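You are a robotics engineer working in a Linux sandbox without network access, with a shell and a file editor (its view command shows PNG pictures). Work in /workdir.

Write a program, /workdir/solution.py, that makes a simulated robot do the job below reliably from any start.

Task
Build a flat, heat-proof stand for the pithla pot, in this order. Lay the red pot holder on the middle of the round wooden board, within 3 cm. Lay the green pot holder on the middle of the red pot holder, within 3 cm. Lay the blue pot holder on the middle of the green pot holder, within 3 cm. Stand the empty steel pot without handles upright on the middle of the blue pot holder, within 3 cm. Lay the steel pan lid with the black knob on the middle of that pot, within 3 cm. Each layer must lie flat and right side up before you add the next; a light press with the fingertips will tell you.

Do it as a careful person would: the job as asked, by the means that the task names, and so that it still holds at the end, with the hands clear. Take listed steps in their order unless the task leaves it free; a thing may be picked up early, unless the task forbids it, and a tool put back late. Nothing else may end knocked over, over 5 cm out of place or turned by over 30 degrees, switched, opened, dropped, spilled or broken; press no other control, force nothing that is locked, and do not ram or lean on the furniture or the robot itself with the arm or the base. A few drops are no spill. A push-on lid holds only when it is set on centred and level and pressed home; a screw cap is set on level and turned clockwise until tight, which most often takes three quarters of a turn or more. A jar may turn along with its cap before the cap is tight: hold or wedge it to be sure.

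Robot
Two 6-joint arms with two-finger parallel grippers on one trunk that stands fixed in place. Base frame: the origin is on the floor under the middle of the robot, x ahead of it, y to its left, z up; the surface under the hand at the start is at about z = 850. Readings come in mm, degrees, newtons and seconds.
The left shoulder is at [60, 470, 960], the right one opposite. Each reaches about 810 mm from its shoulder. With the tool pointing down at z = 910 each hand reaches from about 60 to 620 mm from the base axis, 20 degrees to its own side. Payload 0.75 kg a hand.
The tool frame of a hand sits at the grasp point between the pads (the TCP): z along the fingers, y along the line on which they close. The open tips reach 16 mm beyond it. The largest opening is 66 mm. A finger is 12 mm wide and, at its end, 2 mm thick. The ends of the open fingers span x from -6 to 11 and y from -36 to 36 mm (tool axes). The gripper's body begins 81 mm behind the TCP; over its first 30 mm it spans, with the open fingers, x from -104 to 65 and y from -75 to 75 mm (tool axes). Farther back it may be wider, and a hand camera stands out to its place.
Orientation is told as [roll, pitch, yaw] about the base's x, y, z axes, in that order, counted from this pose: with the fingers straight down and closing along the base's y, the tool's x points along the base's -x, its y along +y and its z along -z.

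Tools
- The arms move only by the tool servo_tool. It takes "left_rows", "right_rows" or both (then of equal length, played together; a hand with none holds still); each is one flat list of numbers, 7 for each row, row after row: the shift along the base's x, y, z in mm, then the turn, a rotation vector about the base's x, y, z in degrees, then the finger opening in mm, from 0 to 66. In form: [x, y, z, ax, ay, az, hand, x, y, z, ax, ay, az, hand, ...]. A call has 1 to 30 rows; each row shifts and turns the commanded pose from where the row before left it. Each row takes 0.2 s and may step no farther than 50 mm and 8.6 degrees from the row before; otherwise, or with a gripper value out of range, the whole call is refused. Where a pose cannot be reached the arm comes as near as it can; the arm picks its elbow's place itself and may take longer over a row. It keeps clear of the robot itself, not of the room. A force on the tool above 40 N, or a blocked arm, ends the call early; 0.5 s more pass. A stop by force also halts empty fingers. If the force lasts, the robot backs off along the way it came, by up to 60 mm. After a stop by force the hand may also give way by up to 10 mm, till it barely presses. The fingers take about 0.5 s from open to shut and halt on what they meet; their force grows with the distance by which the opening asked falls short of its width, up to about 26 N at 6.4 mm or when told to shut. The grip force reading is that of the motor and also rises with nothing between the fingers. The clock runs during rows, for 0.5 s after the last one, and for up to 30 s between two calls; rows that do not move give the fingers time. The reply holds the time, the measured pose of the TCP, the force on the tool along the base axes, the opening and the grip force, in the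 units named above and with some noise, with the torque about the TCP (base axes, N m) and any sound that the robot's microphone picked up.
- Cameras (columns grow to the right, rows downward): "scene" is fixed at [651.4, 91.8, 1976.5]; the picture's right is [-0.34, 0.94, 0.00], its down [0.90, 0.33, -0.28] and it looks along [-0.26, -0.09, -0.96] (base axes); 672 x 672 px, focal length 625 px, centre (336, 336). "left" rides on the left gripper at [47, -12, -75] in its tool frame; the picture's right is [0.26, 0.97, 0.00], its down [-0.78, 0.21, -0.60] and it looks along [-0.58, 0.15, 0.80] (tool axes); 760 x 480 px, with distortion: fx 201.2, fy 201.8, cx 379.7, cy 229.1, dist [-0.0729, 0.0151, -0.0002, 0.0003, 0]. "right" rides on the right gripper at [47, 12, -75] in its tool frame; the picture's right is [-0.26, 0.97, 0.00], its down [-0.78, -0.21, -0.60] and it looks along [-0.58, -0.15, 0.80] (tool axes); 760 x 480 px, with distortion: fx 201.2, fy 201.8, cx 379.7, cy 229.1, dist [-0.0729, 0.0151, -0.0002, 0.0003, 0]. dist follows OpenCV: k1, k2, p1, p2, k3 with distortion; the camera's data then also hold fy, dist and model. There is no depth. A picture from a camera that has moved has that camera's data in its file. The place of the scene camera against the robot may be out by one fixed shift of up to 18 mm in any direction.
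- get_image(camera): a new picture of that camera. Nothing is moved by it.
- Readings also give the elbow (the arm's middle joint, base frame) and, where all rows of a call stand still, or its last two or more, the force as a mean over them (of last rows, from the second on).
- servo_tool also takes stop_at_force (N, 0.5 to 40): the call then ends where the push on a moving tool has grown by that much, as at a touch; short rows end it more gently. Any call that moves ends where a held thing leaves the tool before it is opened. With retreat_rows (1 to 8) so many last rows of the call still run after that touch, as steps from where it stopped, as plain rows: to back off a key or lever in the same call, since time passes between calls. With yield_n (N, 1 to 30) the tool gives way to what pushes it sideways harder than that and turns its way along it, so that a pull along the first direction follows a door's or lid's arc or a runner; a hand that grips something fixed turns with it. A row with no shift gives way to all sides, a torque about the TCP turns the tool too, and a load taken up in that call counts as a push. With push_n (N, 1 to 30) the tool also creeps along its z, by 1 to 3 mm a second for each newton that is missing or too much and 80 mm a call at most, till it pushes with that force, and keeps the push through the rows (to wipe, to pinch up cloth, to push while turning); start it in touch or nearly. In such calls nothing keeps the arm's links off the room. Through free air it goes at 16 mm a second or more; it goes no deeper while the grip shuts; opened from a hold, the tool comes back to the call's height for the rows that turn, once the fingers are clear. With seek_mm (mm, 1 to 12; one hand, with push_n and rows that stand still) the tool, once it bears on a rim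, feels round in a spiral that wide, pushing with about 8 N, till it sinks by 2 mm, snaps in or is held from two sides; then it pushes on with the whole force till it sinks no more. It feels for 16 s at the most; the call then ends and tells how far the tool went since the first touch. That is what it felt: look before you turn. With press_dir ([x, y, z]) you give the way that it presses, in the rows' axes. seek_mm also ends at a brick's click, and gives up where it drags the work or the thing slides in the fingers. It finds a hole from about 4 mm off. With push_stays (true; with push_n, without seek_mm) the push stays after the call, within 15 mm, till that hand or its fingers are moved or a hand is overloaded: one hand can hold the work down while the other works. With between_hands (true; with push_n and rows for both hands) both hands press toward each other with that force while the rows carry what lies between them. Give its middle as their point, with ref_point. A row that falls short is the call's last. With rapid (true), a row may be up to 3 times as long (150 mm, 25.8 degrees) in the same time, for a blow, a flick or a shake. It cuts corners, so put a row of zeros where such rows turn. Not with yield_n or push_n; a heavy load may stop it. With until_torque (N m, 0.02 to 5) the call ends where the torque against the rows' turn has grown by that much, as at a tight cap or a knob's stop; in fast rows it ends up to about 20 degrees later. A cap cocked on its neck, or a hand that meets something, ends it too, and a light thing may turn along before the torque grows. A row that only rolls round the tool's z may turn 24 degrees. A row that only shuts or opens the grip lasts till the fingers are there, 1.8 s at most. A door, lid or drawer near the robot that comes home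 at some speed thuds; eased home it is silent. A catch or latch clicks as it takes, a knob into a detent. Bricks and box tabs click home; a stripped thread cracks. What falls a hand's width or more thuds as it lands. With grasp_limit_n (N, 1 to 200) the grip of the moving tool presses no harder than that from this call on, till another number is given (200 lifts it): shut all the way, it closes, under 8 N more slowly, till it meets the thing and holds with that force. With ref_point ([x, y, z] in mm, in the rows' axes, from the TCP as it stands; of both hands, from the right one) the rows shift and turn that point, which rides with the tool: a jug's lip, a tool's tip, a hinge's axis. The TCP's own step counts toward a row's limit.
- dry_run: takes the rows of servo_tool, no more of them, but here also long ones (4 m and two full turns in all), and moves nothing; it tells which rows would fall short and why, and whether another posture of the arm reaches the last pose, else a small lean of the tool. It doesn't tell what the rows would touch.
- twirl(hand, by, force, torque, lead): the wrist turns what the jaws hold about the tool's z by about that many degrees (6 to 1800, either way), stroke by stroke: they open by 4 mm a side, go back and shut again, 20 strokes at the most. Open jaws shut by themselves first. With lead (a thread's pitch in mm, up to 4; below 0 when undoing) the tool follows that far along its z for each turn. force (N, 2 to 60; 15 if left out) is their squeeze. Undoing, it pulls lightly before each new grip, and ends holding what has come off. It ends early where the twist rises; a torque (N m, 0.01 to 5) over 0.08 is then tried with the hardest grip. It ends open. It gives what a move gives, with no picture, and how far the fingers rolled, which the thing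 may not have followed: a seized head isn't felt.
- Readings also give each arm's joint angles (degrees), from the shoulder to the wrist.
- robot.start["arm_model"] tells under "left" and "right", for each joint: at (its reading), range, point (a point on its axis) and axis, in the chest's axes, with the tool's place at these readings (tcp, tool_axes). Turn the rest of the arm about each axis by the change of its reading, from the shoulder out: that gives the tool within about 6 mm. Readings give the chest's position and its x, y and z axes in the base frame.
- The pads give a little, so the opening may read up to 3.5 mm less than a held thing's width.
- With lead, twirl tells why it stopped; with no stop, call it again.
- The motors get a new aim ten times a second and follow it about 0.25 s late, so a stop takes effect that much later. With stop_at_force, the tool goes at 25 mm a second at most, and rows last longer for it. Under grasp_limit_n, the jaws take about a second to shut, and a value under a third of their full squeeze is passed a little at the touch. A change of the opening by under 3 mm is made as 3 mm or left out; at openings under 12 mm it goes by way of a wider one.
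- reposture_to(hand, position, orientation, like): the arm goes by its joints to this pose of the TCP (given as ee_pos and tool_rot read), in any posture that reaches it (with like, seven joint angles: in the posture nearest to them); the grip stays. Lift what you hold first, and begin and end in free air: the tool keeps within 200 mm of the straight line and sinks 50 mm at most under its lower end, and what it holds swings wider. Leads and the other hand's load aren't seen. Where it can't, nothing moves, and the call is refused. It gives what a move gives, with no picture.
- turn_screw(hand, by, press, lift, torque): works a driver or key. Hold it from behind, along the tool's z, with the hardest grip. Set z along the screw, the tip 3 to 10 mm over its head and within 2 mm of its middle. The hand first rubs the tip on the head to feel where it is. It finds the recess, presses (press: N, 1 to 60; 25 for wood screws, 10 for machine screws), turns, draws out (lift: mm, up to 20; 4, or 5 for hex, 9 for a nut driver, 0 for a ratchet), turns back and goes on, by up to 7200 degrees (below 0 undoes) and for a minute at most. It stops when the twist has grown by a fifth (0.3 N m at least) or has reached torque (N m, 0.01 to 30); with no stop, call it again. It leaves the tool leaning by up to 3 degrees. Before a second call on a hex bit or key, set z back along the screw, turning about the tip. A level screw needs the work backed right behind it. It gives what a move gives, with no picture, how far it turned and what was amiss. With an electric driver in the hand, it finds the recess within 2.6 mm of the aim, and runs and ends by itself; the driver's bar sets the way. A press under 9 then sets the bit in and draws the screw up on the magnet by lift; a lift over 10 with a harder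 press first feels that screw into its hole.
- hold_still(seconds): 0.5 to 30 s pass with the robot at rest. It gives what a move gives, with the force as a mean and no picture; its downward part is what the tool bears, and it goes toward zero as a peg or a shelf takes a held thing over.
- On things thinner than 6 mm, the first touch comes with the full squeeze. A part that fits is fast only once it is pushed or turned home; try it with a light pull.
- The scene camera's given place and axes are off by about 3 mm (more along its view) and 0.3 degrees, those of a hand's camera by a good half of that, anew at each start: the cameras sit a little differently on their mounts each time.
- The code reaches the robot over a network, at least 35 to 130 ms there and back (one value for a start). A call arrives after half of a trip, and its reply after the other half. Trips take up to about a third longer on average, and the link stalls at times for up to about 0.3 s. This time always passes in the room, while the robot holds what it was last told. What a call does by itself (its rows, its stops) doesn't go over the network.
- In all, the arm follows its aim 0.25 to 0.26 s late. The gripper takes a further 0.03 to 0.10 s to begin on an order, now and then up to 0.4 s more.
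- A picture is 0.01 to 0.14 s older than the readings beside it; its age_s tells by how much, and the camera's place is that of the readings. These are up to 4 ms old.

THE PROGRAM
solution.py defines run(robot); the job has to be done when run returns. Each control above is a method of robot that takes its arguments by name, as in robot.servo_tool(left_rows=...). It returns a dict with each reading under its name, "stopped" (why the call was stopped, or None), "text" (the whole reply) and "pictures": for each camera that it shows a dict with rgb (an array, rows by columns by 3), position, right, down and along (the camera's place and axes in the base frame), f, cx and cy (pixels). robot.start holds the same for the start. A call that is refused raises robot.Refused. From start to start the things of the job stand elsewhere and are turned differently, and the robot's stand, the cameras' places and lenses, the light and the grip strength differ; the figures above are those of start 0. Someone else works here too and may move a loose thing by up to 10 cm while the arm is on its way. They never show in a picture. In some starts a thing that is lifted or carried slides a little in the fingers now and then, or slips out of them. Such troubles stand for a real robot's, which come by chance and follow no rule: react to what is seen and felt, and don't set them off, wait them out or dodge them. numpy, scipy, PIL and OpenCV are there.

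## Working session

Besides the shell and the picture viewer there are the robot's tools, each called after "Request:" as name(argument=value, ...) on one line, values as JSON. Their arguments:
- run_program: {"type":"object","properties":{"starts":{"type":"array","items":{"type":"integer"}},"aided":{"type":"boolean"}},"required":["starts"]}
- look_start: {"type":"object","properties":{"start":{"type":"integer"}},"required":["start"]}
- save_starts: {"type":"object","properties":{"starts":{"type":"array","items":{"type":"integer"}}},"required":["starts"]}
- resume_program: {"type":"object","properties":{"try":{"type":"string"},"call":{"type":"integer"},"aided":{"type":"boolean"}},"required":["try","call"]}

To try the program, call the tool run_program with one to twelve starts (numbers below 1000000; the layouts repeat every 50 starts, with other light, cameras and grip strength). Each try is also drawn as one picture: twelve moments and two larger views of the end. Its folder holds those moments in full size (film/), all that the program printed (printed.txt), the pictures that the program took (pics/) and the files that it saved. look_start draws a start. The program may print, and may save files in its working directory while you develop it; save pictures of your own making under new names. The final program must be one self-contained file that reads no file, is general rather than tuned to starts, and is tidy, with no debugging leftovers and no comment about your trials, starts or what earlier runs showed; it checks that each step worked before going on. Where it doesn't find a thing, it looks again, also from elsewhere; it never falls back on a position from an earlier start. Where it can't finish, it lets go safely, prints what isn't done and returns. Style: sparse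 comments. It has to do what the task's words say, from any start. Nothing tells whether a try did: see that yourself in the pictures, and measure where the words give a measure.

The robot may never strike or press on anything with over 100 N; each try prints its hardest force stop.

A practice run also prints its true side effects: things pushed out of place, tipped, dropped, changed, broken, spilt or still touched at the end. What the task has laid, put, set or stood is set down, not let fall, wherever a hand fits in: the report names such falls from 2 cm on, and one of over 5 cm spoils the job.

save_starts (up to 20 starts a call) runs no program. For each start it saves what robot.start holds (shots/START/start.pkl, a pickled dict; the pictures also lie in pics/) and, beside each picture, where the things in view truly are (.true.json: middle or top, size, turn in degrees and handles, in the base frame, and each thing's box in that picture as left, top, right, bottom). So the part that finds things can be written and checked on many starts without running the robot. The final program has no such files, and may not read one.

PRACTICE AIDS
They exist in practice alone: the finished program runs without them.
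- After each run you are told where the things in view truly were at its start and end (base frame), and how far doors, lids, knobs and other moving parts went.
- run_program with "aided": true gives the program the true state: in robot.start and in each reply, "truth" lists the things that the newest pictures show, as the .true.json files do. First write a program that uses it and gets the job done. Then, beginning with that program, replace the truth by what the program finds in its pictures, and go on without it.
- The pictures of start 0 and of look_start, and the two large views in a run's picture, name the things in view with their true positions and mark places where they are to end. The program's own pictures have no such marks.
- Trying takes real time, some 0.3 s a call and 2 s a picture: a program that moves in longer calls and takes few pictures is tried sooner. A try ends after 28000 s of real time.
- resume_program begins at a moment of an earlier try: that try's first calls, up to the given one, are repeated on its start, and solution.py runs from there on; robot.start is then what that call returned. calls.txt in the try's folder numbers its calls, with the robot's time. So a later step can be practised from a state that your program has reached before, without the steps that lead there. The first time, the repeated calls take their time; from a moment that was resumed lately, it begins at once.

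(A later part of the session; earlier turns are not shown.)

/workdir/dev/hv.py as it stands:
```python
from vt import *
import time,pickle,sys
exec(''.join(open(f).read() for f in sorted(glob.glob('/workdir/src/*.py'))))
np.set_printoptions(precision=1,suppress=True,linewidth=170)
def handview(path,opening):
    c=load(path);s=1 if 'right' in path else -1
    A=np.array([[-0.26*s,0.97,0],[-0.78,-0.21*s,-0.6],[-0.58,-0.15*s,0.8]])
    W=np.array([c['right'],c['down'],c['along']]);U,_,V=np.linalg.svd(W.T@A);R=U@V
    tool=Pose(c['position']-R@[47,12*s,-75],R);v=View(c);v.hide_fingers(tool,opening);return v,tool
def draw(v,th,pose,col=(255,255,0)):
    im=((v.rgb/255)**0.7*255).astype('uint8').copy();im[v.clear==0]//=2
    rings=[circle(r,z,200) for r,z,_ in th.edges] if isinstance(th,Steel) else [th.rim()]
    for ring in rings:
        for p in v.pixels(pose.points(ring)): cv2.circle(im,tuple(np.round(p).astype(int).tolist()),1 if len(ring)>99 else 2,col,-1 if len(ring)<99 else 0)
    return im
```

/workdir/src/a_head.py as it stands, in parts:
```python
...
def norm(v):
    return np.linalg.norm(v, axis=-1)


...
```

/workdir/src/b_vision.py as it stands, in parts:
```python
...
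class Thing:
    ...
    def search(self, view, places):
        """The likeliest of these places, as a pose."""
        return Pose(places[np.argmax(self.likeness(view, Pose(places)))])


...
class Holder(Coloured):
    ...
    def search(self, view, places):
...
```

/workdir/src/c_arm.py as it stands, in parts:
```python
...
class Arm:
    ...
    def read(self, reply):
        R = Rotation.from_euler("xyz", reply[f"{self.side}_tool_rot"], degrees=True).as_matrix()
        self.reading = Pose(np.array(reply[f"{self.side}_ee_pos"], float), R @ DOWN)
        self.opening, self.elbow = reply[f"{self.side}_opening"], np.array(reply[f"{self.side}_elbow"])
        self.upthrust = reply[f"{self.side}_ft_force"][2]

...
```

```bash
cd /workdir && cat src/d_plan.py; cat dev/tail.py; cat build.sh; cat dev/sub.py
```

```text
# ---------------------------------------------------------------- planning

CELL, CORNER = 5.0, np.array([0.0, -800.0])
CELLS = grid(np.arange(0, 950, CELL), np.arange(-800, 800, CELL), [COUNTER])[:, :, 0]
RELAY_COST, HOPELESS = 5.0, 70.0


def lookup(heights, points):
    index = np.clip(np.round((points[..., :2] - CORNER) / CELL).astype(int), 0, np.array(heights.shape) - 1)
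    return heights[index[..., 0], index[..., 1]]


def padded(heights):
    return ndimage.maximum_filter(heights, 5)


def find_clutter(view, things):
    """A height map of whatever else stands on the counter, each patch taken to be as tall as it is wide."""
    edges = ndimage.gaussian_gradient_magnitude(np.log(view.rgb.max(axis=2) + 20), 0.7)
    marked = np.nan_to_num(view.sample(edges, CELLS + 10 * Z)) > 0.12
    marked &= CELLS[..., 0] > min(thing.pose.p[0] for thing in things)
    for thing in things:
        for z in (thing.top - thing.height, thing.top):
            marked &= thing.distance(thing.pose, view.at_height(Pose(CELLS + 10 * Z), z).p) > 12
    patches = ndimage.binary_erosion(ndimage.binary_fill_holes(ndimage.binary_dilation(marked)))
    labels, count = ndimage.label(patches)
    widths = 2 * CELL * ndimage.maximum(ndimage.distance_transform_edt(patches), labels, np.arange(count + 1))
    return COUNTER + np.where(widths > 35, np.minimum(widths, TALLEST), 0)[labels]


def find_counter(things):
    """The cells that are surely over the counter: those among the things that lie on it."""
    outlines = np.vstack([thing.pose.points(thing.rim())[:, :2] for thing in things])
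    hull = cv2.convexHull(np.int32((outlines - CORNER)[:, ::-1] / CELL + 0.5))
    return ndimage.binary_dilation(cv2.fillConvexPoly(np.zeros(CELLS.shape[:2], np.uint8), hull, 1), iterations=2)


def route(arm, start, end, heights, hold=None, underside=None):
    """The best way for the tool, as low as what is under it allows. Returns its cost and its poses."""
    body, pivots, clearance = np.vstack([BODY, FINGERS]), [-HAND * Z], CLEARANCE + 25
    if hold is not None:
        body, pivots, clearance = np.vstack([body, hold.points(underside)]), [hold.p, np.zeros(3)], CLEARANCE
    swing = heading(arm.wrist(end)) - heading(arm.wrist(start)) - arm.posture(end)[2] + arm.posture(start)[2]
    rest = turn_of(end.R @ (yawed(swing) @ start.R).T)
    count = int(max(norm(end.p - start.p) / 28, abs(swing + rest[2]) / 7, 2)) + 2
    t = np.linspace(0, 1, count)
    R = turn(np.outer(t, rest)) @ yawed(t * swing) @ start.R
    ways = []
    for pivot in pivots:
        a, b = start.p + start.R @ pivot, end.p + end.R @ pivot
        for bulge in (0, 0.15, -0.15, 0.3, -0.3):
            line = a + np.outer(t, b - a) + np.outer(np.sin(np.pi * t), bulge * np.cross(Z, b - a))
            points = Pose(line - R @ pivot, R).points(body)
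            lift = np.maximum((lookup(heights, points) + clearance - points[..., 2]).max(axis=1), 0)
            lift = ndimage.uniform_filter1d(ndimage.maximum_filter1d(lift, 7), 3)
            tools = Pose(line - R @ pivot + np.outer(lift, Z), R)
            cost = arm.strain(tools).max() + lift.mean() / 30 + abs(bulge) * 2 + abs(swing) / 200
            ways.append((cost, [tools[i] for i in range(count)]))
    return min(ways, key=lambda way: way[0])


@dataclass
class Move:
    cost: float
    arm: Arm
    grip: Pose
    goal: Pose
    onto_stack: bool = True


class Planner:
    """Chooses arm, grip and turn for bringing one thing onto the stack."""

    def __init__(self, arms, thing, heights, counter):
        self.arms, self.thing, self.counter = arms, thing, counter
        self.heights, self.bare = padded(heights), heights == COUNTER
        grips, awkward = zip(*thing.grips())
        self.grips = stacked(grips)
        aside = np.array([grip.inverse().p[1] for grip in grips])
        out_of_view = np.array([aside * arm.sign < -30 for arm in arms])
        self.awkward = (awkward + 4 * out_of_view)[:, None]

    def crowding(self, tools):
        points = tools.points(BODY)
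        return np.minimum(excess(lookup(self.heights, points) - points[..., 2], -10, 8).max(axis=-1), 10)

    def posing(self, places):
        """The cost of holding the thing there, by arm, place and grip."""
        tools = places[:, None] @ self.grips
        strain = np.array([arm.strain(tools.shifted(CLEARANCE * Z)) + 6 * arm.failures(tools) for arm in self.arms])
        return strain + self.crowding(tools) + self.awkward / 2

    def moves(self, start, goals, count, extra=0.0, later=0.0):
        """The likeliest moves from start to one of the goals, the best first. later only counts in the choice."""
        swing = np.abs(heading(goals.R[:, :, 0] @ start.R)) / 200
        rough = self.posing(stacked([start])) + self.posing(goals) + (swing + extra)[:, None]
        moves = []
        for index in np.argsort(rough + np.reshape(later, (-1, 1)), axis=None)[:count]:
            side, goal, grip = np.unravel_index(index, rough.shape)
            arm, goal, grip = self.arms[side], goals[goal], self.grips[grip]
            ends = (pose.shifted(CLEARANCE * Z) @ grip for pose in (start, goal))
            way = route(arm, *ends, self.heights, grip.inverse(), self.thing.underside)[0]
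            moves.append(Move(rough.flat[index] + way, arm, grip, goal))
        return sorted(moves, key=lambda move: move.cost)

    def free_spots(self):
        """Poses on bare counter, and a cost for the narrowness of each."""
        room = CELL * ndimage.distance_transform_edt(self.bare) * self.counter
        step = 4 if isinstance(self.thing, Holder) else 8
        spots = spun(CELLS[::step, ::step][self.counter[::step, ::step]] + self.thing.rise * Z, 15)
        gaps = lookup(room, spots.points(self.thing.underside)).min(axis=1)
        return spots[gaps > CELL], excess(-gaps[gaps > CELL], -25, 8)

    def best(self, seats, drawbacks):
        """Straight to one of the seats, or first to a spot from where another grip gets there."""
        options = self.moves(self.thing.pose, seats, 30, drawbacks)[:1]
        spots, narrow = self.free_spots()
        if options[0].cost > RELAY_COST and len(narrow):
            seating = (self.posing(seats) + drawbacks[:, None]).min(axis=1, keepdims=True)
            onward = (self.posing(spots) + seating).min(axis=(0, 2))
            for move in self.moves(self.thing.pose, spots, 24, narrow, onward):
                cost = move.cost + RELAY_COST + self.moves(move.goal, seats, 4, drawbacks)[0].cost
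                options.append(Move(cost, move.arm, move.grip, move.goal, False))
        return min(options, key=lambda move: move.cost)



# ---- development logging
import time as _time, traceback as _tb
np.set_printoptions(precision=1, suppress=True, linewidth=200)
_log = open('log.txt', 'w')
def L(*a):
    print(*a, file=_log, flush=True)
_S = {'truth': None, 'n': 0, 'pics': 0, 'job': None}
class _Proxy:
    def __init__(s, r): s.r = r; s.start = r.start; s.Refused = r.Refused
    def servo_tool(s, **k):
        r = s.r.servo_tool(**k); _S['n'] += 1; _S['last'] = r; return r
    def get_image(s, **k):
        r = s.r.get_image(**k); _S['n'] += 1; _S['pics'] += 1; _S['truth'] = r.get('truth')
        L(f"  [{_S['n']}] PIC {_S['pics']} {k['camera']}", _tr()); return r
def _tr():
    T = _S['truth']; J = _S['job']; th = _S.get('thing')
    if not isinstance(T, list) or th is None or th.pose is None: return ''
    key = {'round': 'board', 'steel': 'steel pot', 'pan': 'pan lid'}.get(th.name.split()[0], 'holder')
    c = [t for t in T if key in t['name']]
    if not c: return ''
    ref = th.pose.p + [0, 0, 0]
    if J.load and J.load.thing is th: ref = J.load.pose.p
    t = min(c, key=lambda t: norm(np.array(t['centre']) - ref))
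    return f"truth {t['centre']} yaw {t.get('yaw')} tilt {t.get('tilt')} z {t.get('foot_top_z')}"
_play = Arm.play
def play(s, commands, pace):
    try: _play(s, commands, pace)
    finally:
        r = _S['last']
        L(f"  [{_S['n']}] {s.side[0]} p", s.reading.p, 'lead', s.command.p - s.reading.p, turn_of(s.command.R @ s.reading.R.T), 'op', s.opening, 'f', np.array(r[s.side + '_ft_force']), np.array(s.posture(s.reading)), r['stopped'] or '')
Arm.play = play
def _wrap(cls, name, after=None, loud=False):
    f = getattr(cls, name)
    def g(s, *a, **k):
        for x in a:
            if isinstance(x, Thing):
                if name in ('lay', 'press'): _S['thing'] = x
                break
        L(name.upper(), *[x.name for x in a if isinstance(x, Thing)])
        try: r = f(s, *a, **k)
        except Trouble as e:
            L('TROUBLE', name, e); raise
        if after:
            m = after(s, r, *a); L('  =>', name, m)
            if loud: print(f"[{_S['n']}]", name, m)
        return r
    setattr(cls, name, g)
_f = lambda v: np.array2string(np.array(v, float), precision=1, suppress_small=True)
_wrap(Job, 'sight', lambda s, r, arm, th, sl: f"bias {_f(arm.bias)} twist {_f(arm.twist)}")
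_wrap(Job, 'choose', lambda s, m, th: f"{th.name[:5]} {m.arm.side} cost {m.cost:.0f} lean {np.degrees(np.arccos(min(1,-m.grip.R[2,2]))):.0f} camx {m.grip.R[0,0]:.1f} {'stack' if m.onto_stack else 'relay'} {_f(m.goal.p)}", True)
_wrap(Job, 'measure_hold', lambda s, h: f"hold {_f(s.load.hold.p)} lean {_f(s.load.pose.lean)} pose {_f(s.load.pose.p)} op {s.load.arm.opening}")
_wrap(Job, 'survey', lambda s, r: ' '.join(f"{t.name[:3]}{_f(t.pose.p)}{t.pose.yaw:.0f}" for t in s.layers) + ' off ' + _f([s.offset(i) for i in range(1,6)]))
_wrap(Job, 'press', lambda s, r, th: f"{th.name[:5]} felt {s.felt[th]:.1f} top {th.top:.0f}")
_wrap(Job, 'align', lambda s, r, g: f"bias {_f(s.load.arm.bias)}")
for _n in ('take', 'carry', 'set_down', 'lay', 'let_go', 'seek', 'recover'): _wrap(Job, _n)
_init = Job.__init__
def init(s, robot): _init(s, robot); _S['job'] = s
Job.__init__ = init
_run = run
def run(robot):
    try: _run(_Proxy(robot))
    except Exception:
        L(_tb.format_exc()); print(_tb.format_exc()[-600:])
#!/bin/sh
cat src/*.py > solution.py
[ "$1" = dev ] && cat dev/tail.py >> solution.py
python3 -m py_compile solution.py && wc -l solution.py
def sub(path, old, new):
    s = open(path).read()
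    assert s.count(old) == 1, (path, old, s.count(old))
    open(path, 'w').write(s.replace(old, new))
H, V, A, P, J = ('/workdir/src/' + n for n in ('a_head.py', 'b_vision.py', 'c_arm.py', 'd_plan.py', 'e_job.py'))
```

```bash
cd /workdir && ls runs/ | tail -5; ls runs/016*; 
```

```text
016_start32
016_start33
016_start35
016_start37
016_start9
runs/016_start16:
calls.txt
film
film.png
log.txt
pics
printed.txt
solution.py

runs/016_start17:
calls.txt
film
film.png
log.txt
pics
printed.txt
solution.py

runs/016_start22:
calls.txt
film
film.png
log.txt
pics
printed.txt
solution.py

runs/016_start24:
calls.txt
film
film.png
log.txt
pics
printed.txt
solution.py

runs/016_start25:
calls.txt
film
film.png
log.txt
pics
printed.txt
solution.py

runs/016_start28:
calls.txt
film
film.png
log.txt
pics
printed.txt
solution.py

runs/016_start30:
calls.txt
film
film.png
log.txt
pics
printed.txt
solution.py

runs/016_start32:
calls.txt
film
film.png
log.txt
pics
printed.txt
solution.py

runs/016_start33:
calls.txt
film
film.png
log.txt
pics
printed.txt
solution.py

runs/016_start35:
calls.txt
film
film.png
log.txt
pics
printed.txt
solution.py

runs/016_start37:
calls.txt
film
film.png
log.txt
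pics
printed.txt
solution.py

runs/016_start9:
calls.txt
film
film.png
log.txt
pics
printed.txt
solution.py
```

```bash
cd /workdir && grep -n -B32 -A14 "TROUBLE" runs/016_start28/log.txt | cut -c1-220 | head -90; cat dev/st6.py
```

```text
27-  => survey rou[369.5  68.2 861. ]0 red[329.5 319.2 856. ]163 gre[ 296.2 -176.1  856. ]5 blu[ 454.1 -392.8  856. ]4 ste[ 546.2 -147.5  938. ]0 pan[591.4 289.2 851. ]1 off [259.3 497.8 268.2 262.  439. ]
28-LAY red pot holder
29-CHOOSE red pot holder
30-  => choose red p left cost 3 lean 0 camx 1.0 stack [374.9  66.7 878. ]
31-TAKE red pot holder
32-  [20] l p [263.6 343.  952. ] lead [  0.9  -0.8 -11.5] [1.2 0.3 0.6] op 43.7 f [-1.8 -0.4  7.2] [277.6  58.6 -17.8] 
33-SIGHT red pot holder
34-  [21] PIC 4 left truth [318.0, 323.0, 856.0] yaw 73.0 tilt 0 z [850.0, 862.0]
35-  => sight bias [ 0.8 -1.  -6.5] twist [-0.6 -1.2 -2.7]
36-  [22] l p [232.8 351.1 918. ] lead [ -1.1  -1.5 -12. ] [1.6 1.  0.3] op 43.7 f [1.5 0.8 3.8] [263.9  61.9 -21.3] 
37-SIGHT red pot holder
38-  [23] PIC 5 left truth [318.0, 323.0, 856.0] yaw 73.0 tilt 0 z [850.0, 862.0]
39-  => sight bias [ 1.7 -1.2 -5.4] twist [-1.  -1.  -2.7]
40-  [24] l p [228.  350.3 894.7] lead [  0.8  -1.2 -11.3] [ 1.6  0.5 -0. ] op 43.7 f [0.5 1.  7. ] [250.6  57.1 -22.5] 
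41-SIGHT red pot holder
42-  [25] PIC 6 left truth [318.0, 323.0, 856.0] yaw 73.0 tilt 0 z [850.0, 862.0]
43-  => sight bias [ 1.7 -0.9 -3.8] twist [-1.3 -0.8 -2.4]
44-  [26] l p [230.5 350.2 878.5] lead [  0.1  -1.  -12. ] [ 1.4  0.1 -0. ] op 43.7 f [0.6 0.  7. ] [243.3  52.7 -22.3] 
45-  [27] l p [230.4 350.4 876.1] lead [ -0.1  -1.2 -11.1] [ 1.4  0.1 -0. ] op 43.7 f [1.3 0.2 7.7] [242.   52.1 -22.3] 
46-  [28] l p [230.4 350.3 874.1] lead [ -0.3  -1.1 -10.6] [ 1.4  0.1 -0. ] op 43.7 f [ 0.4 -0.5  8.7] [241.1  51.6 -22.3] 
47-  [29] l p [230.4 350.2 873.4] lead [ -0.6  -1.  -11.4] [ 1.4  0.1 -0. ] op 43.7 f [0.7 0.5 7.9] [240.8  51.4 -22.3] 
48-  [30] l p [229.6 350.4 871.3] lead [ -0.1  -1.1 -10.8] [1.4 0.1 0.2] op 43.7 f [ 0.5 -0.9  7.7] [239.1  50.8 -22.2] 
49-  [31] l p [229.6 350.6 870.2] lead [  0.   -1.3 -11.2] [1.4 0.1 0.2] op 43.7 f [ 0.8 -0.3  8.6] [238.5  50.5 -22.2] 
50-  [32] l p [229.4 350.6 868.9] lead [  0.4  -1.5 -11.4] [1.4 0.1 0.2] op 43.7 f [ 0.3 -0.2  8.5] [237.8  50.2 -22.2] 
51-  [33] l p [229.7 350.6 867.6] lead [  0.3  -1.6 -11.6] [1.4 0.  0.2] op 43.7 f [ 1.3 -0.2  8.3] [237.7  49.9 -22.1] 
52-  [34] l p [229.7 350.5 866.7] lead [  0.4  -1.6 -12.2] [1.4 0.1 0.2] op 43.7 f [ 0.3  0.8 14.5] [237.   49.6 -22.2] 
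53-  [35] l p [229.8 350.6 866.6] lead [  0.4  -1.8 -13.6] [1.3 0.1 0.1] op 44.1 f [-2.1  1.4 21.3] [237.1  49.6 -22.5] 
54-  [36] l p [229.7 350.7 866.6] lead [ 0.5 -1.9 -9.9] [1.3 0.1 0.1] op 43.7 f [-1.5  0.4  8.6] [237.   49.6 -22.5] 
55-  [37] l p [229.8 350.6 866.6] lead [ 4.2 -3.  -9.9] [1.3 0.  0.1] op 43.7 f [-13.3   5.9   9. ] [237.4  49.7 -22.4] 
56-  [38] l p [230.3 350.5 866.6] lead [ 7.5 -4.1 -9.9] [ 1.1 -0.5 -0.3] op 43.7 f [-20.2   9.7  15.6] [239.7  50.3 -22.5] 
57-  [39] l p [230.9 350.3 866.3] lead [10.7 -5.  -9.6] [ 0.8 -1.1 -1. ] op 43.7 f [-28.9  11.7  21.9] [241.9  50.8 -22.8] 
58-  [40] l p [232.9 354.4 866.6] lead [0. 0. 0.] [0. 0. 0.] op 35.7 f [ 0.8 -4.   2.5] [242.7  51.2 -22.7] stopped in row 1 (left hand): the force on the tool passed its limit at 50 N (the readings are from after the st
59:TROUBLE take the left arm was stopped: stopped in row 1 (left hand): the force on the tool passed its limit at 50 N (the readings are from after the stop); the commanded pose is now the measured one
60:TROUBLE lay the left arm was stopped: stopped in row 1 (left hand): the force on the tool passed its limit at 50 N (the readings are from after the stop); the commanded pose is now the measured one
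61-RECOVER
62-LET_GO
63-  [41] l p [233.7 355.9 928.9] lead [ 1.1 -3.4  7.6] [-1.2 -0.8  0. ] op 17.5 f [ 1.2 -1.8 -9.6] [279.2  67.7 -22.4] 
64-SURVEY
65-  [42] l p [ 122.   251.8 1069. ] lead [-2.  -1.8  1. ] [ 0.   0.3 -0.5] op 17.5 f [-1.5  9.1 -8.9] [383.1  92.2   0.1] 
66-  [43] PIC 7 scene truth [134.0, 159.0, 1064.0] yaw 9.0 tilt 4 z [1048.0, 1081.0]
67-SEEK red pot holder
68-  [44] PIC 8 scene truth [134.0, 159.0, 1065.0] yaw 9.0 tilt 4 z [1048.0, 1081.0]
69-  [45] l p [ 272.9  217.9 1127.8] lead [-0.8 -0.7  2.2] [-0.2  0.4  0.3] op 17.5 f [ -9.1   9.3 -10.9] [493.9 102.2   0.3] 
70-  [46] PIC 9 left truth [324.0, 139.0, 1124.0] yaw 33.0 tilt 4 z [1107.0, 1140.0]
71-  [47] l p [ 378.6  384.1 1127.5] lead [0.2 0.5 2.5] [-0.5 -0.1  0.5] op 17.5 f [-12.8   2.5 -11.9] [494.4 102.5   0.2] 
72-  [48] PIC 10 left truth [466.0, 348.0, 1122.0] yaw 68.0 tilt 4 z [1107.0, 1137.0]
73-  [49] l p [ 371.1  581.4 1129.5] lead [-1.   1.5  0.5] [-0.3 -0.1  0.4] op 17.5 f [-11.5  -5.  -10.8] [495.7 102.7  -0. ] 
74-  [50] PIC 11 left truth [464.0, 602.0, 1124.0] yaw 103.0 tilt 4 z [1109.0, 1139.0]
import re,glob,sys,numpy as np
np.set_printoptions(precision=1,suppress=True,linewidth=170)
for f in sorted(sum([glob.glob(f'/workdir/runs/{p}*/log.txt') for p in sys.argv[1:]],[])):
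    L=open(f).read().split('\n');take=False;R=[]
    for l in L:
        if '=> choose' in l: ch=' '.join(l.split()[2:4]+l.split()[-12:-4])[:60];ch=re.sub(r'cost \d+ ','',l[12:62])
        if l.startswith('TAKE'): take='holder' in l;R=[]
        m=re.match(r'\s+\[(\d+)\] ([lr]) p \[(.*?)\] lead \[(.*?)\] \[(.*?)\] op (\S+) f \[(.*?)\]',l)
        if m and take:
            R.append((np.array(m[3].split(),float),np.array(m[4].split(),float),float(m[6]),np.array(m[7].split(),float)))
            if R[-1][2]<36:
                d=R[-2][0]-R[-3][0];print(f.split('/')[-2],ch[:36],'| slide',f'{np.hypot(*d[:2]):4.1f} dz {d[2]:4.1f} leadz {R[-3][1][2]:5.1f} fz {R[-2][3][2]:5.1f} close dz {R[-1][0][2]-R[-2][0][2]:4.1f} op',R[-1][2]);take=False
```

```bash
cd /workdir && grep -n -B48 -A3 "TROUBLE" runs/016_start33/log.txt | cut -c1-220 | head -120
```

```text
26-  => press round felt 887.2 top 872
27-SURVEY
28-  [21] l p [ 129.   257.7 1071.4] lead [ 0.   0.4 -1.3] [-0.2 -1.1 -0.1] op 11.6 f [ 4.4 -9.4  0.3] [385.1  93.7   2.7] 
29-  [22] PIC 3 scene truth [370.0, 170.0, 861.0] yaw -90.0 tilt 0 z [850.0, 872.0]
30-  => survey rou[363.2 163.2 861. ]0 red[339.  444.2 856. ]-170 gre[331.6 -78.9 856. ]-0 blu[ 385.4 -342.9  856. ]-178 ste[ 588.1 -135.   938. ]-0 pan[586.5 384.8 851. ]-1 off [282.1 523.2 269.5 298.6 519.8]
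31-LAY red pot holder
32-CHOOSE red pot holder
33-  => choose red p left cost 7 lean 0 camx 1.0 stack [367.2 167.2 878. ]
34-TAKE red pot holder
35-  [23] l p [279.4 441.5 952.7] lead [ 1.9 -1.2 -8.6] [0.5 0.6 0.8] op 43.6 f [-1.5 -2.3  7.5] [266.5  60.7 -22.8] 
36-SIGHT red pot holder
37-  [24] PIC 4 left truth [333.0, 447.0, 856.0] yaw 100.0 tilt 0 z [850.0, 862.0]
38-  => sight bias [-2.6 -4.2 -7.2] twist [-1.5 -0.4 -1.3]
39-  [25] l p [242.4 430.3 918.4] lead [ 0.2 -1.2 -8.8] [ 0.7  1.5 -0.1] op 43.6 f [1.6 1.6 3.7] [243.7  62.6 -27. ] 
40-SIGHT red pot holder
41-  [26] PIC 5 left truth [349.0, 497.0, 856.0] yaw 100.0 tilt 0 z [850.0, 862.0]
42-  => sight bias [-19.4 -15.6  -7.8] twist [-1.9 -0.2 -0.9]
43-  [27] l p [255.7 440.3 898.3] lead [ 1.9  0.2 -9.3] [ 0.7  0.9 -0.1] op 43.6 f [-1.2 -0.9  7. ] [243.3  57.7 -22.6] 
44-SIGHT red pot holder
45-  [28] PIC 6 left truth [355.0, 514.0, 856.0] yaw 100.0 tilt 0 z [850.0, 862.0]
46-  => sight bias [-27.  -21.   -7.7] twist [-2.1 -0.2 -1.8]
47-  [29] l p [261.4 448.9 894.3] lead [ 7.3 -0.2 -5.5] [ 0.8 -0.1  0.2] op 43.6 f [-10.3  -0.1  -0.3] [245.7  56.7 -20.8] 
48-  [30] l p [267.4 449.6 894.4] lead [ 6.7 -1.4 -5.6] [ 0.6 -0.2 -0. ] op 43.6 f [-10.2   2.9   0.7] [248.3  55.9 -21.6] 
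49-SIGHT red pot holder
50-  [31] PIC 7 left truth [355.0, 514.0, 856.0] yaw 100.0 tilt 0 z [850.0, 862.0]
51-  => sight bias [-24.1 -24.4  -7. ] twist [-2.4 -0.3 -1.5]
52-  [32] l p [268.4 452.9 894.9] lead [ 4.6 -0.1 -2.3] [ 0.5 -0.2 -0.2] op 43.6 f [ 2.  -2.  -7.9] [248.7  55.8 -20.7] 
53-SIGHT red pot holder
54-  [33] PIC 8 left truth [355.0, 514.0, 856.0] yaw 100.0 tilt 0 z [850.0, 862.0]
55-  => sight bias [-21.  -27.3  -6.3] twist [-2.5 -0.4 -1.8]
56-  [34] l p [268.  458.6 888.4] lead [ 1.5  0.7 -8.7] [ 0.7  0.8 -0.3] op 43.6 f [-0.6 -2.3  7.6] [241.8  53.4 -19.4] 
57-  [35] l p [265.4 460.6 882.6] lead [ 1.  -0.5 -9.2] [0.8 1.1 0.1] op 43.6 f [ 0.6 -2.2  7.8] [238.5  52.6 -18.4] 
58-  [36] l p [265.3 460.5 880.3] lead [ 0.9 -1.  -8.4] [0.8 0.9 0.1] op 43.6 f [ 0.6 -2.1  8. ] [237.9  52.2 -18.5] 
59-  [37] l p [265.2 460.5 879.3] lead [ 0.8 -1.5 -8.9] [0.8 0.9 0.1] op 43.6 f [-0.3 -1.3  8.2] [237.3  51.9 -18.6] 
60-  [38] l p [264.7 460.4 877.8] lead [ 1.2 -1.9 -8.9] [0.8 0.9 0.1] op 43.6 f [0.6 0.9 8.3] [236.2  51.5 -18.6] 
61-  [39] l p [264.4 459.9 876.2] lead [ 1.6 -1.9 -8.8] [0.8 0.8 0.1] op 43.6 f [1.3 2.2 7.9] [235.4  51.2 -18.7] 
62-  [40] l p [264.7 459.7 874.9] lead [ 1.5 -1.9 -9. ] [0.8 0.8 0.1] op 43.6 f [0.7 1.2 8.2] [235.1  50.8 -18.8] 
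63-  [41] l p [264.8 459.3 872.4] lead [ 1.6 -1.7 -8. ] [0.9 0.9 0.1] op 43.6 f [-0.1  1.5  8.3] [233.6  50.1 -18.9] 
64-  [42] l p [264.7 459.1 871.3] lead [ 1.7 -1.4 -8.4] [0.9 0.9 0.1] op 43.6 f [0.4 0.6 8.1] [233.   49.8 -18.9] 
65-  [43] l p [264.6 459.2 870.3] lead [ 1.9 -1.3 -8.9] [0.9 0.9 0.2] op 43.6 f [ 1.3 -0.8  8.6] [232.4  49.5 -18.8] 
66-  [44] l p [265.2 459.  868.6] lead [ 1.5 -1.  -8.7] [0.9 0.8 0.2] op 43.6 f [-1.2 -0.6  7.1] [232.5  49.1 -18.9] 
67-  [45] l p [265.1 459.1 866.8] lead [ 1.5 -0.9 -8.4] [0.9 0.8 0.1] op 43.6 f [ 1.8 -2.6  6.1] [231.6  48.6 -19. ] 
68-  [46] l p [265.4 459.2 866.3] lead [ 1.1 -0.8 -9.4] [0.9 0.9 0.1] op 43.5 f [-1.6 -2.2 13.2] [231.3  48.4 -19. ] 
69-  [47] l p [265.3 459.3 866.3] lead [ 1.2 -0.9 -5.7] [0.9 0.8 0.1] op 43.8 f [ 0.8 -1.2 -2. ] [231.5  48.5 -18.9] 
70-  [48] l p [265.2 460.4 866.3] lead [ 5.2 -1.3 -5.7] [1.  0.5 0.2] op 43.7 f [-10.5   0.1   0. ] [232.2  48.8 -18.3] 
71-  [49] l p [266.9 460.2 866.5] lead [ 7.5 -0.4 -5.9] [0.8 0.1 0.6] op 43.6 f [-16.7  -1.8   7.3] [235.1  49.2 -18.1] 
72-  [50] l p [270.5 460.8 866.4] lead [ 7.8 -0.3 -5.8] [1.  0.  0.5] op 43.6 f [-12.3  -1.2   1.2] [238.5  49.2 -17.7] 
73-  [51] l p [272.4 461.6 866.4] lead [ 5.9 -1.1 -5.8] [0.8 0.3 0.1] op 0.0 f [-9.6 -0.3  3.1] [239.3  48.9 -18.2] 
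74:TROUBLE take the red pot holder is not in the fingers
75:TROUBLE lay the red pot holder is not in the fingers
76-RECOVER
77-LET_GO
78-  [52] l p [272.  464.7 866.8] lead [ 6.3 -4.2 -6.2] [0.2 0.2 0. ] op 43.1 f [-1.5  5.7  2. ] [239.4  49.2 -18.5] 
```

```bash
cd /workdir && cat > dev/st8.py <<'E'
import re,glob,sys,numpy as np
np.set_printoptions(precision=0,suppress=True,linewidth=200)
for f in sorted(sum([glob.glob(f'/workdir/runs/{p}*/log.txt') for p in sys.argv[1:]],[])):
    L=open(f).read().split('\n');take=False;R=[]
    for l in L:
        if '=> choose' in l: ch=re.sub(r'cost \d+ ','',l[12:62])
        if l.startswith('TAKE'): take='holder' in l;R=[]
        m=re.match(r'\s+\[(\d+)\] ([lr]) p \[(.*?)\] lead \[(.*?)\] \[(.*?)\] op (\S+) f \[(.*?)\] \[(.*?)\]',l)
        if m and take:
            R.append((np.array(m[3].split(),float),np.array(m[4].split(),float),float(m[6]),np.array(m[7].split(),float),np.array(m[8].split(),float)))
            if R[-1][2]<36:
                # find slide start: command jumps 4mm sideways
                C=[r[0]+r[1] for r in R]
                k=len(R)-2
                while k>0 and abs(np.hypot(*(C[k]-C[k-1])[:2])-4)<0.3: k-=1
                s=' '.join(f"({np.hypot(*(r[0]-R[k][0])[:2]):.1f},{np.hypot(*r[3][:2]):.0f},{r[3][2]:.0f})" for r in R[k:])
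                print(f.split('/')[-2][4:],ch[:30].ljust(30),f'span {R[k][4][0]:.0f} lz {R[k][1][2]:.0f}',s,'op',R[-1][2]);take=False
E
python3 dev/st8.py 016
```

```text
start16 red p left lean 0 camx 1.0 sta span 270 lz -8 (0.0,1,9) (0.2,15,8) (0.9,20,15) (2.4,27,16) (4.9,19,14) op 17.2
start16 green right lean 15 camx -1.0  span 529 lz 2 (0.0,10,0) (0.2,21,7) (1.0,27,6) (3.7,28,6) (6.0,23,5) op 17.4
start16 green right lean 15 camx 1.0 s span 522 lz -2 (0.0,22,-1) (2.5,8,2) (4.0,13,2) op 17.2
start16 blue  right lean 15 camx -1.0  span 529 lz 9 (0.0,9,-4) (0.7,21,9) (0.4,28,8) (3.3,27,8) (5.1,17,5) op 17.2
start17 red p left lean 0 camx -1.0 st span 304 lz -7 (0.0,2,5) (0.6,7,6) (2.5,11,4) (6.3,11,9) (10.0,11,8) op 17.2
start17 green right lean 0 camx -1.0 r span 578 lz 19 (0.0,10,-8) (0.4,24,11) (0.8,26,11) (2.4,31,9) (6.6,7,6) op 17.2
start17 green left lean 15 camx -1.0 s span 506 lz -2 (0.0,12,-0) (0.5,22,1) (4.2,24,2) (5.9,19,2) op 17.2
start17 blue  right lean 0 camx -1.0 r span 416 lz -4 (0.0,2,0) (0.2,20,6) (4.3,19,6) (6.3,14,6) op 17.2
start17 blue  right lean 15 camx 1.0 s span 451 lz -4 (0.0,1,6) (0.1,19,9) (2.1,22,6) (5.1,21,6) (7.6,17,6) op 17.2
start22 red p left lean 0 camx -1.0 st span 234 lz -8 (0.0,8,-2) (2.7,6,2) (3.6,16,3) (4.9,17,3) (7.8,12,1) op 16.9
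start22 green right lean 15 camx 1.0 s span 392 lz -4 (0.0,1,1) (0.8,9,-1) (4.8,16,-0) (5.9,15,0) op 17.1
start22 blue  right lean 15 camx -1.0  span 417 lz -5 (0.0,4,4) (0.1,21,6) (0.5,24,6) (4.2,24,5) (6.6,18,6) op 17.1
start24 red p left lean 0 camx -1.0 st span 287 lz -4 (0.0,4,6) (1.3,7,4) (5.4,10,6) (9.0,1,0) op 17.1
start24 green right lean 15 camx 1.0 s span 320 lz -5 (0.0,5,3) (0.2,5,-0) (2.9,13,0) (6.7,15,2) (8.3,10,0) op 17.1
start24 blue  right lean 15 camx -1.0  span 428 lz -5 (0.0,2,4) (0.1,20,8) (1.5,24,8) (5.9,23,7) (8.1,19,6) op 17.1
start25 red p left lean 0 camx -1.0 st span 387 lz -7 (0.0,1,5) (0.2,19,7) (2.2,22,6) (6.1,21,5) (8.8,18,7) op 17.1
start25 green right lean 0 camx -1.0 r span 382 lz -5 (0.0,1,4) (0.1,12,1) (0.2,16,3) (2.7,17,4) (5.7,12,4) op 17.1
start25 green left lean 0 camx 1.0 sta span 520 lz -2 (0.0,0,0) (0.8,21,-2) (4.7,22,-1) (5.4,21,0) op 17.1
start25 green left lean 15 camx 1.0 st span 450 lz -2 (0.0,4,-0) (0.1,16,1) (4.0,16,-1) (4.1,15,0) op 17.1
start25 blue  right lean 0 camx -1.0 r span 440 lz -0 (0.0,2,6) (0.2,19,10) (1.4,24,8) (4.2,25,7) (7.0,14,7) op 17.1
start25 blue  left lean 0 camx -1.0 st span 534 lz -4 (0.0,23,-1) (3.2,23,-1) (3.4,7,3) op 17.1
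start28 red p left lean 0 camx 1.0 sta span 237 lz -10 (0.0,2,9) (0.1,15,9) (0.6,22,16) (1.3,31,22) (4.9,4,2) op 35.7
start30 red p left lean 0 camx -1.0 st span 331 lz -6 (0.0,2,6) (0.0,6,4) (1.7,17,5) (4.2,17,7) (8.1,10,3) op 17.1
start30 green right lean 0 camx -1.0 r span 446 lz -4 (0.0,2,-1) (2.5,13,0) (3.1,19,2) (6.8,17,-1) (8.9,16,0) op 17.1
start30 green left lean 15 camx 1.0 st span 507 lz 6 (0.0,3,-2) (0.9,19,2) (5.2,22,1) (5.9,12,2) op 17.2
start30 blue  right lean 15 camx -1.0  span 356 lz -6 (0.0,3,3) (2.2,3,1) (5.8,8,1) (7.7,4,1) op 17.1
start30 blue  left lean 0 camx 1.0 sta span 545 lz -2 (0.0,23,-2) (4.0,23,-2) (4.7,21,-1) op 17.1
start32 red p left lean 0 camx -1.0 st span 351 lz -8 (0.0,0,2) (0.2,9,2) (1.4,17,5) (5.7,18,6) (9.9,7,8) op 17.2
start32 green right lean 0 camx 1.0 st span 348 lz -6 (0.0,3,10) (0.4,10,7) (0.5,18,9) (3.3,20,9) (7.9,19,9) op 17.3
start32 blue  right lean 0 camx 1.0 st span 192 lz -8 (0.0,3,10) (1.4,7,5) (2.5,13,2) (5.5,12,1) (6.7,11,2) op 15.3
start33 red p left lean 0 camx 1.0 sta span 232 lz -6 (0.0,1,-2) (1.1,11,0) (1.8,17,7) (5.4,12,1) (7.5,10,3) op 0.0
start33 red p left lean 0 camx 1.0 sta span 227 lz -5 (0.0,1,-2) (0.5,12,-0) (1.9,16,5) (4.2,19,9) (6.1,11,4) op 17.2
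start33 green right lean 15 camx -1.0  span 536 lz 1 (0.0,5,1) (0.2,22,8) (1.1,28,8) (4.3,26,6) (8.1,21,8) op 17.2
start33 green left lean 0 camx 1.0 sta span 522 lz 1 (0.0,2,1) (2.0,23,2) (6.2,21,1) (7.6,12,4) op 17.3
start33 blue  right lean 0 camx 1.0 re span 293 lz -7 (0.0,2,3) (0.3,12,0) (1.6,16,4) (4.3,19,8) (6.2,10,4) op 17.3
start33 blue  left lean 0 camx -1.0 st span 536 lz -3 (0.0,11,1) (1.3,21,1) (5.1,24,0) (6.3,14,1) op 17.1
start35 red p left lean 0 camx -1.0 st span 391 lz -4 (0.0,1,3) (0.2,20,5) (4.3,20,4) (6.4,6,1) op 17.3
start35 green right lean 15 camx 1.0 s span 373 lz -4 (0.0,2,3) (0.3,8,2) (1.6,15,2) (6.2,15,1) (8.7,9,4) op 17.3
start35 blue  right lean 0 camx -1.0 r span 255 lz -5 (0.0,1,-1) (0.2,11,1) (0.4,18,6) (1.5,25,13) (4.6,16,10) op 17.3
start35 blue  left lean 15 camx -1.0 s span 534 lz -1 (0.0,8,1) (0.9,24,1) (4.0,24,1) (6.1,18,3) op 17.3
start37 red p left lean 0 camx 1.0 sta span 231 lz -5 (0.0,2,4) (0.2,12,7) (0.8,19,9) (3.8,24,14) (6.4,17,12) op 17.4
start37 green right lean 0 camx -1.0 r span 516 lz -6 (0.0,8,2) (0.1,20,8) (1.1,25,8) (4.1,24,8) (7.9,7,3) op 17.2
start37 green right lean 15 camx 1.0 s span 477 lz -7 (0.0,3,5) (0.1,7,5) (0.2,7,8) (0.3,9,8) (12.8,2,5) op 17.4
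start37 blue  right lean 15 camx -1.0  span 432 lz -7 (0.0,2,1) (1.1,21,5) (4.2,21,6) (6.3,12,4) op 17.2
start9 red p left lean 0 camx -1.0 st span 299 lz -7 (0.0,4,7) (0.3,6,4) (0.7,10,3) (10.5,3,1) (11.1,4,5) op 17.2
start9 green right lean 0 camx -1.0 r span 550 lz -1 (0.0,16,-1) (0.3,21,10) (0.9,27,9) (3.4,27,9) (6.0,22,8) op 17.2
start9 green left lean 15 camx 1.0 st span 505 lz 9 (0.0,8,-2) (0.4,19,2) (6.0,21,-1) (6.4,14,1) op 17.2
start9 blue  right lean 0 camx 1.0 re span 284 lz -7 (0.0,2,4) (0.2,12,4) (0.6,21,12) (3.7,21,12) (6.7,13,7) op 17.2
start9 blue  left lean 15 camx 1.0 st span 510 lz -3 (0.0,4,1) (0.9,22,0) (2.3,23,1) (7.1,23,2) (8.4,18,1) op 17.2
```

```bash
cd /workdir && cat > dev/st9.py <<'E'
import re,glob,sys,numpy as np
np.set_printoptions(precision=0,suppress=True,linewidth=200)
out={}
for f in sorted(sum([glob.glob(f'/workdir/runs/{p}*/log.txt') for p in sys.argv[1:]],[])):
    L=open(f).read().split('\n');B=None
    for l in L:
        if l.startswith('TAKE'): B=[];name=l.split()[-1];T=[]
        elif B is not None:
            m=re.match(r'\s+=> sight bias \[(.*?)\]',l)
            if m: B.append(np.array(m[1].split(),float))
            m=re.search(r'PIC.*truth \[(.*?)\]',l)
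            if m: T.append(np.array(m[1].split(','),float))
            if l.startswith(('MEASURE','TROUBLE')):
                if len(B)>1:
                    d=[np.linalg.norm(b-B[0]) for b in B[1:]]
                    moved=np.linalg.norm(T[-1]-T[0]) if T else -1
                    out.setdefault(name,[]).append((max(d),len(B),moved,f.split('/')[-2],l[:50]))
                B=None
for k,v in out.items():
    a=np.array([x[0] for x in v]);print(k,len(v),np.percentile(a,[50,90,95,99]).round(1), np.bincount([x[1] for x in v]))
    for x in sorted(v)[::-1][:8]: print('   ',round(x[0],1),x[1:])
E
python3 dev/st9.py 015 016
```

```text
holder 51 [ 3.  4. 17. 37.] [ 0  0  2 47  1  1]
    40.0 (3, np.float64(51.088159097779204), '016_start32', 'MEASURE_HOLD')
    33.8 (4, np.float64(48.373546489791295), '016_start17', 'MEASURE_HOLD')
    29.6 (5, np.float64(70.51950084905593), '016_start33', 'TROUBLE take the red pot holder is not in the fing')
    4.4 (3, np.float64(0.0), '016_start16', 'MEASURE_HOLD')
    4.4 (3, np.float64(0.0), '016_start17', 'MEASURE_HOLD')
    4.2 (3, np.float64(0.0), '016_start32', 'MEASURE_HOLD')
    4.1 (3, np.float64(0.0), '016_start22', 'MEASURE_HOLD')
    3.8 (3, np.float64(0.0), '016_start37', 'MEASURE_HOLD')
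pot 16 [2. 3. 4. 5.] [ 0  0  0 16]
    5.2 (3, np.float64(0.0), '016_start17', 'MEASURE_HOLD')
    3.3 (3, np.float64(0.0), '016_start22', 'MEASURE_HOLD')
    2.1 (3, np.float64(0.0), '016_start9', 'MEASURE_HOLD')
    1.8 (3, np.float64(0.0), '016_start35', 'MEASURE_HOLD')
    1.7 (3, np.float64(0.0), '016_start25', 'MEASURE_HOLD')
    1.6 (3, np.float64(0.0), '016_start25', 'MEASURE_HOLD')
    1.6 (3, np.float64(0.0), '016_start33', 'MEASURE_HOLD')
    1.5 (3, np.float64(0.0), '016_start16', 'MEASURE_HOLD')
lid 12 [2. 2. 3. 4.] [ 0  0  0 12]
    4.2 (3, np.float64(0.0), '016_start9', 'MEASURE_HOLD')
    2.3 (3, np.float64(0.0), '016_start17', 'MEASURE_HOLD')
    2.2 (3, np.float64(0.0), '016_start22', 'MEASURE_HOLD')
    1.9 (3, np.float64(0.0), '016_start24', 'MEASURE_HOLD')
    1.6 (3, np.float64(0.0), '016_start33', 'MEASURE_HOLD')
    1.6 (3, np.float64(0.0), '016_start30', 'MEASURE_HOLD')
    1.5 (3, np.float64(0.0), '016_start32', 'MEASURE_HOLD')
    1.5 (3, np.float64(0.0), '016_start35', 'MEASURE_HOLD')
```

```bash
cd /workdir && cat dev/th4.py; python3 dev/th4.py 016 2>&1 | tail -40
```

```text
from hv import *
import re,os
from PIL import Image
def cases(run):
    L=open(run+'/log.txt').read().split('\n');pics=sorted(p for p in glob.glob(run+'/pics/*.png') if not os.path.basename(p).startswith('000'))
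    k=0;bias={'l':np.zeros(3),'r':np.zeros(3)};tw={'l':np.zeros(3),'r':np.zeros(3)};surv=None;name=None;n=0
    for i,l in enumerate(L):
        if l.startswith('TAKE'): n=0
        if '=> survey' in l: surv={m[0]:(np.array(m[1].split(),float),float(m[2])) for m in re.findall(r'(\w{3})\[(.*?)\](-?\d+)',l)}
        m=re.match(r'\s+\[\d+\] PIC (\d+) (left|right)',l)
        if m and L[i-1].startswith('SIGHT'):
            s=m[2][0];name=L[i-1].split()[1][:3];n+=1
            if 'holder' in L[i-1]: yield pics[int(m[1])-1],name,surv[name],s,bias[s].copy(),tw[s].copy(),n,L[i+1]
            r=re.search(r'bias \[(.*?)\] twist \[(.*?)\]',L[i+1])
            if r: bias[s],tw[s]=np.array(r[1].split(),float),np.array(r[2].split(),float)
class Fk: pass
if __name__=='__main__':
  ims=[]
  for run in sorted(sum([glob.glob(f'/workdir/runs/{p}*') for p in sys.argv[1:]],[])):
    for path,name,(p,yaw),s,b,t,n,res in cases(run):
        v0,rd=handview(path,44)
        sh=np.array([60,470*(1 if s=='l' else -1),960.]);E=turn(yawed(heading(rd.backed(HAND).p-sh))@t);tool=Pose(rd.p+b,E@rd.R)
        v=View(load(path),tool@rd.inverse());v.hide_fingers(tool,44)
        th=Holder(name,'rgb'.index(name[0]));g=Pose(p,yawed(yaw));px=th.outline(v,g)
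        if len(px)<40: print(path,'few');continue
        sl=FROM_HAND if n==1 else FROM_CLOSE
        fits=[fit(v,th.misses,px,g@Pose(a*Y),sl,(20,8,3,1),th.bleed) for a in (0,-5,5)]
        pose,hits=max(fits,key=lambda f:len(f[1]))
        loop=(hits[:,0]>HOLDER_HALF+6).sum()
        print(path[14:],name,n,f'cov {coverage(hits):.2f} share {len(hits)/len(px):.2f} n {len(px)} loop {loop} shift {norm(pose.p-g.p):.1f}','TROUBLE' if 'TROUBLE' in res else '',flush=True)
        if len(hits)/len(px)<0.7 or 'TROUBLE' in res or loop<15:
            im=draw(v,th,pose)
            for c,r in np.round(px).astype(int): im[r,c]=(255,0,255)
            cv2.putText(im,path[14:],(10,470),0,0.7,(255,255,255),2);ims.append(im)
  if ims:
    ims+=[ims[0]*0]*(len(ims)%2);Image.fromarray(np.vstack([np.hstack(ims[i:i+2]) for i in range(0,min(len(ims),8),2)])).save('/tmp/a.png')
016_start35/pics/169_right.png blu 1 cov 0.53 share 0.98 n 360 loop 44 shift 7.1 
016_start35/pics/171_right.png blu 2 cov 0.47 share 1.00 n 468 loop 73 shift 2.0 
016_start35/pics/173_right.png blu 3 cov 0.42 share 0.98 n 519 loop 78 shift 0.6 
016_start35/pics/213_left.png blu 1 cov 0.58 share 1.00 n 360 loop 58 shift 7.4 
016_start35/pics/216_left.png blu 2 cov 0.47 share 1.00 n 454 loop 80 shift 0.6 
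016_start35/pics/218_left.png blu 3 cov 0.47 share 1.00 n 502 loop 91 shift 0.6 
016_start35/pics/261_left.png blu 4 cov 0.44 share 0.70 n 532 loop 87 shift 5.9 
016_start37/pics/026_left.png red 1 cov 0.61 share 1.00 n 423 loop 93 shift 6.9 
016_start37/pics/029_left.png red 2 cov 0.31 share 1.00 n 205 loop 80 shift 1.6 
016_start37/pics/031_left.png red 3 cov 0.33 share 1.00 n 213 loop 87 shift 1.0 
016_start37/pics/072_left.png red 4 cov 0.50 share 0.68 n 535 loop 91 shift 8.7 
016_start37/pics/094_right.png gre 1 cov 0.53 share 1.00 n 361 loop 55 shift 11.8 
016_start37/pics/097_right.png gre 2 cov 0.47 share 0.99 n 470 loop 76 shift 2.6 
016_start37/pics/099_right.png gre 3 cov 0.42 share 0.97 n 554 loop 88 shift 0.6 
016_start37/pics/145_right.png gre 1 cov 0.67 share 1.00 n 422 loop 93 shift 5.7 
016_start37/pics/149_right.png gre 2 cov 0.31 share 1.00 n 190 loop 74 shift 3.6 
016_start37/pics/153_right.png gre 3 cov 0.31 share 0.99 n 199 loop 81 shift 1.0 
016_start37/pics/201_left.png gre 4 cov 0.56 share 0.69 n 470 loop 0 shift 2.9 
016_start37/pics/221_right.png blu 1 cov 0.58 share 1.00 n 326 loop 34 shift 16.8 
016_start37/pics/223_right.png blu 2 cov 0.47 share 1.00 n 448 loop 76 shift 2.4 
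016_start37/pics/225_right.png blu 3 cov 0.47 share 1.00 n 505 loop 91 shift 0.5 
016_start37/pics/270_left.png blu 4 cov 0.56 share 0.65 n 529 loop 28 shift 2.4 
016_start9/pics/026_left.png red 1 cov 0.47 share 1.00 n 346 loop 46 shift 13.9 
016_start9/pics/029_left.png red 2 cov 0.47 share 1.00 n 464 loop 76 shift 1.4 
016_start9/pics/031_left.png red 3 cov 0.42 share 1.00 n 521 loop 87 shift 0.7 
016_start9/pics/074_left.png red 4 cov 0.50 share 0.76 n 534 loop 104 shift 12.9 
016_start9/pics/096_right.png gre 1 cov 0.50 share 1.00 n 359 loop 54 shift 9.0 
016_start9/pics/098_right.png gre 2 cov 0.47 share 1.00 n 473 loop 76 shift 2.9 
016_start9/pics/100_right.png gre 3 cov 0.42 share 0.99 n 522 loop 86 shift 0.6 
016_start9/pics/143_left.png gre 1 cov 0.64 share 1.00 n 390 loop 85 shift 10.8 
016_start9/pics/145_left.png gre 2 cov 0.31 share 1.00 n 186 loop 71 shift 2.1 
016_start9/pics/148_left.png gre 3 cov 0.31 share 1.00 n 193 loop 79 shift 0.5 
016_start9/pics/204_left.png gre 4 cov 0.50 share 0.72 n 425 loop 0 shift 7.9 
016_start9/pics/223_right.png blu 1 cov 0.61 share 0.98 n 391 loop 77 shift 6.7 
016_start9/pics/225_right.png blu 2 cov 0.33 share 0.95 n 202 loop 66 shift 1.9 
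016_start9/pics/227_right.png blu 3 cov 0.33 share 0.95 n 209 loop 74 shift 1.1 
016_start9/pics/261_left.png blu 1 cov 0.61 share 1.00 n 380 loop 84 shift 6.4 
016_start9/pics/264_left.png blu 2 cov 0.31 share 1.00 n 183 loop 71 shift 1.4 
016_start9/pics/266_left.png blu 3 cov 0.33 share 1.00 n 191 loop 77 shift 0.8 
016_start9/pics/311_left.png blu 4 cov 0.50 share 0.70 n 447 loop 0 shift 5.5 
```

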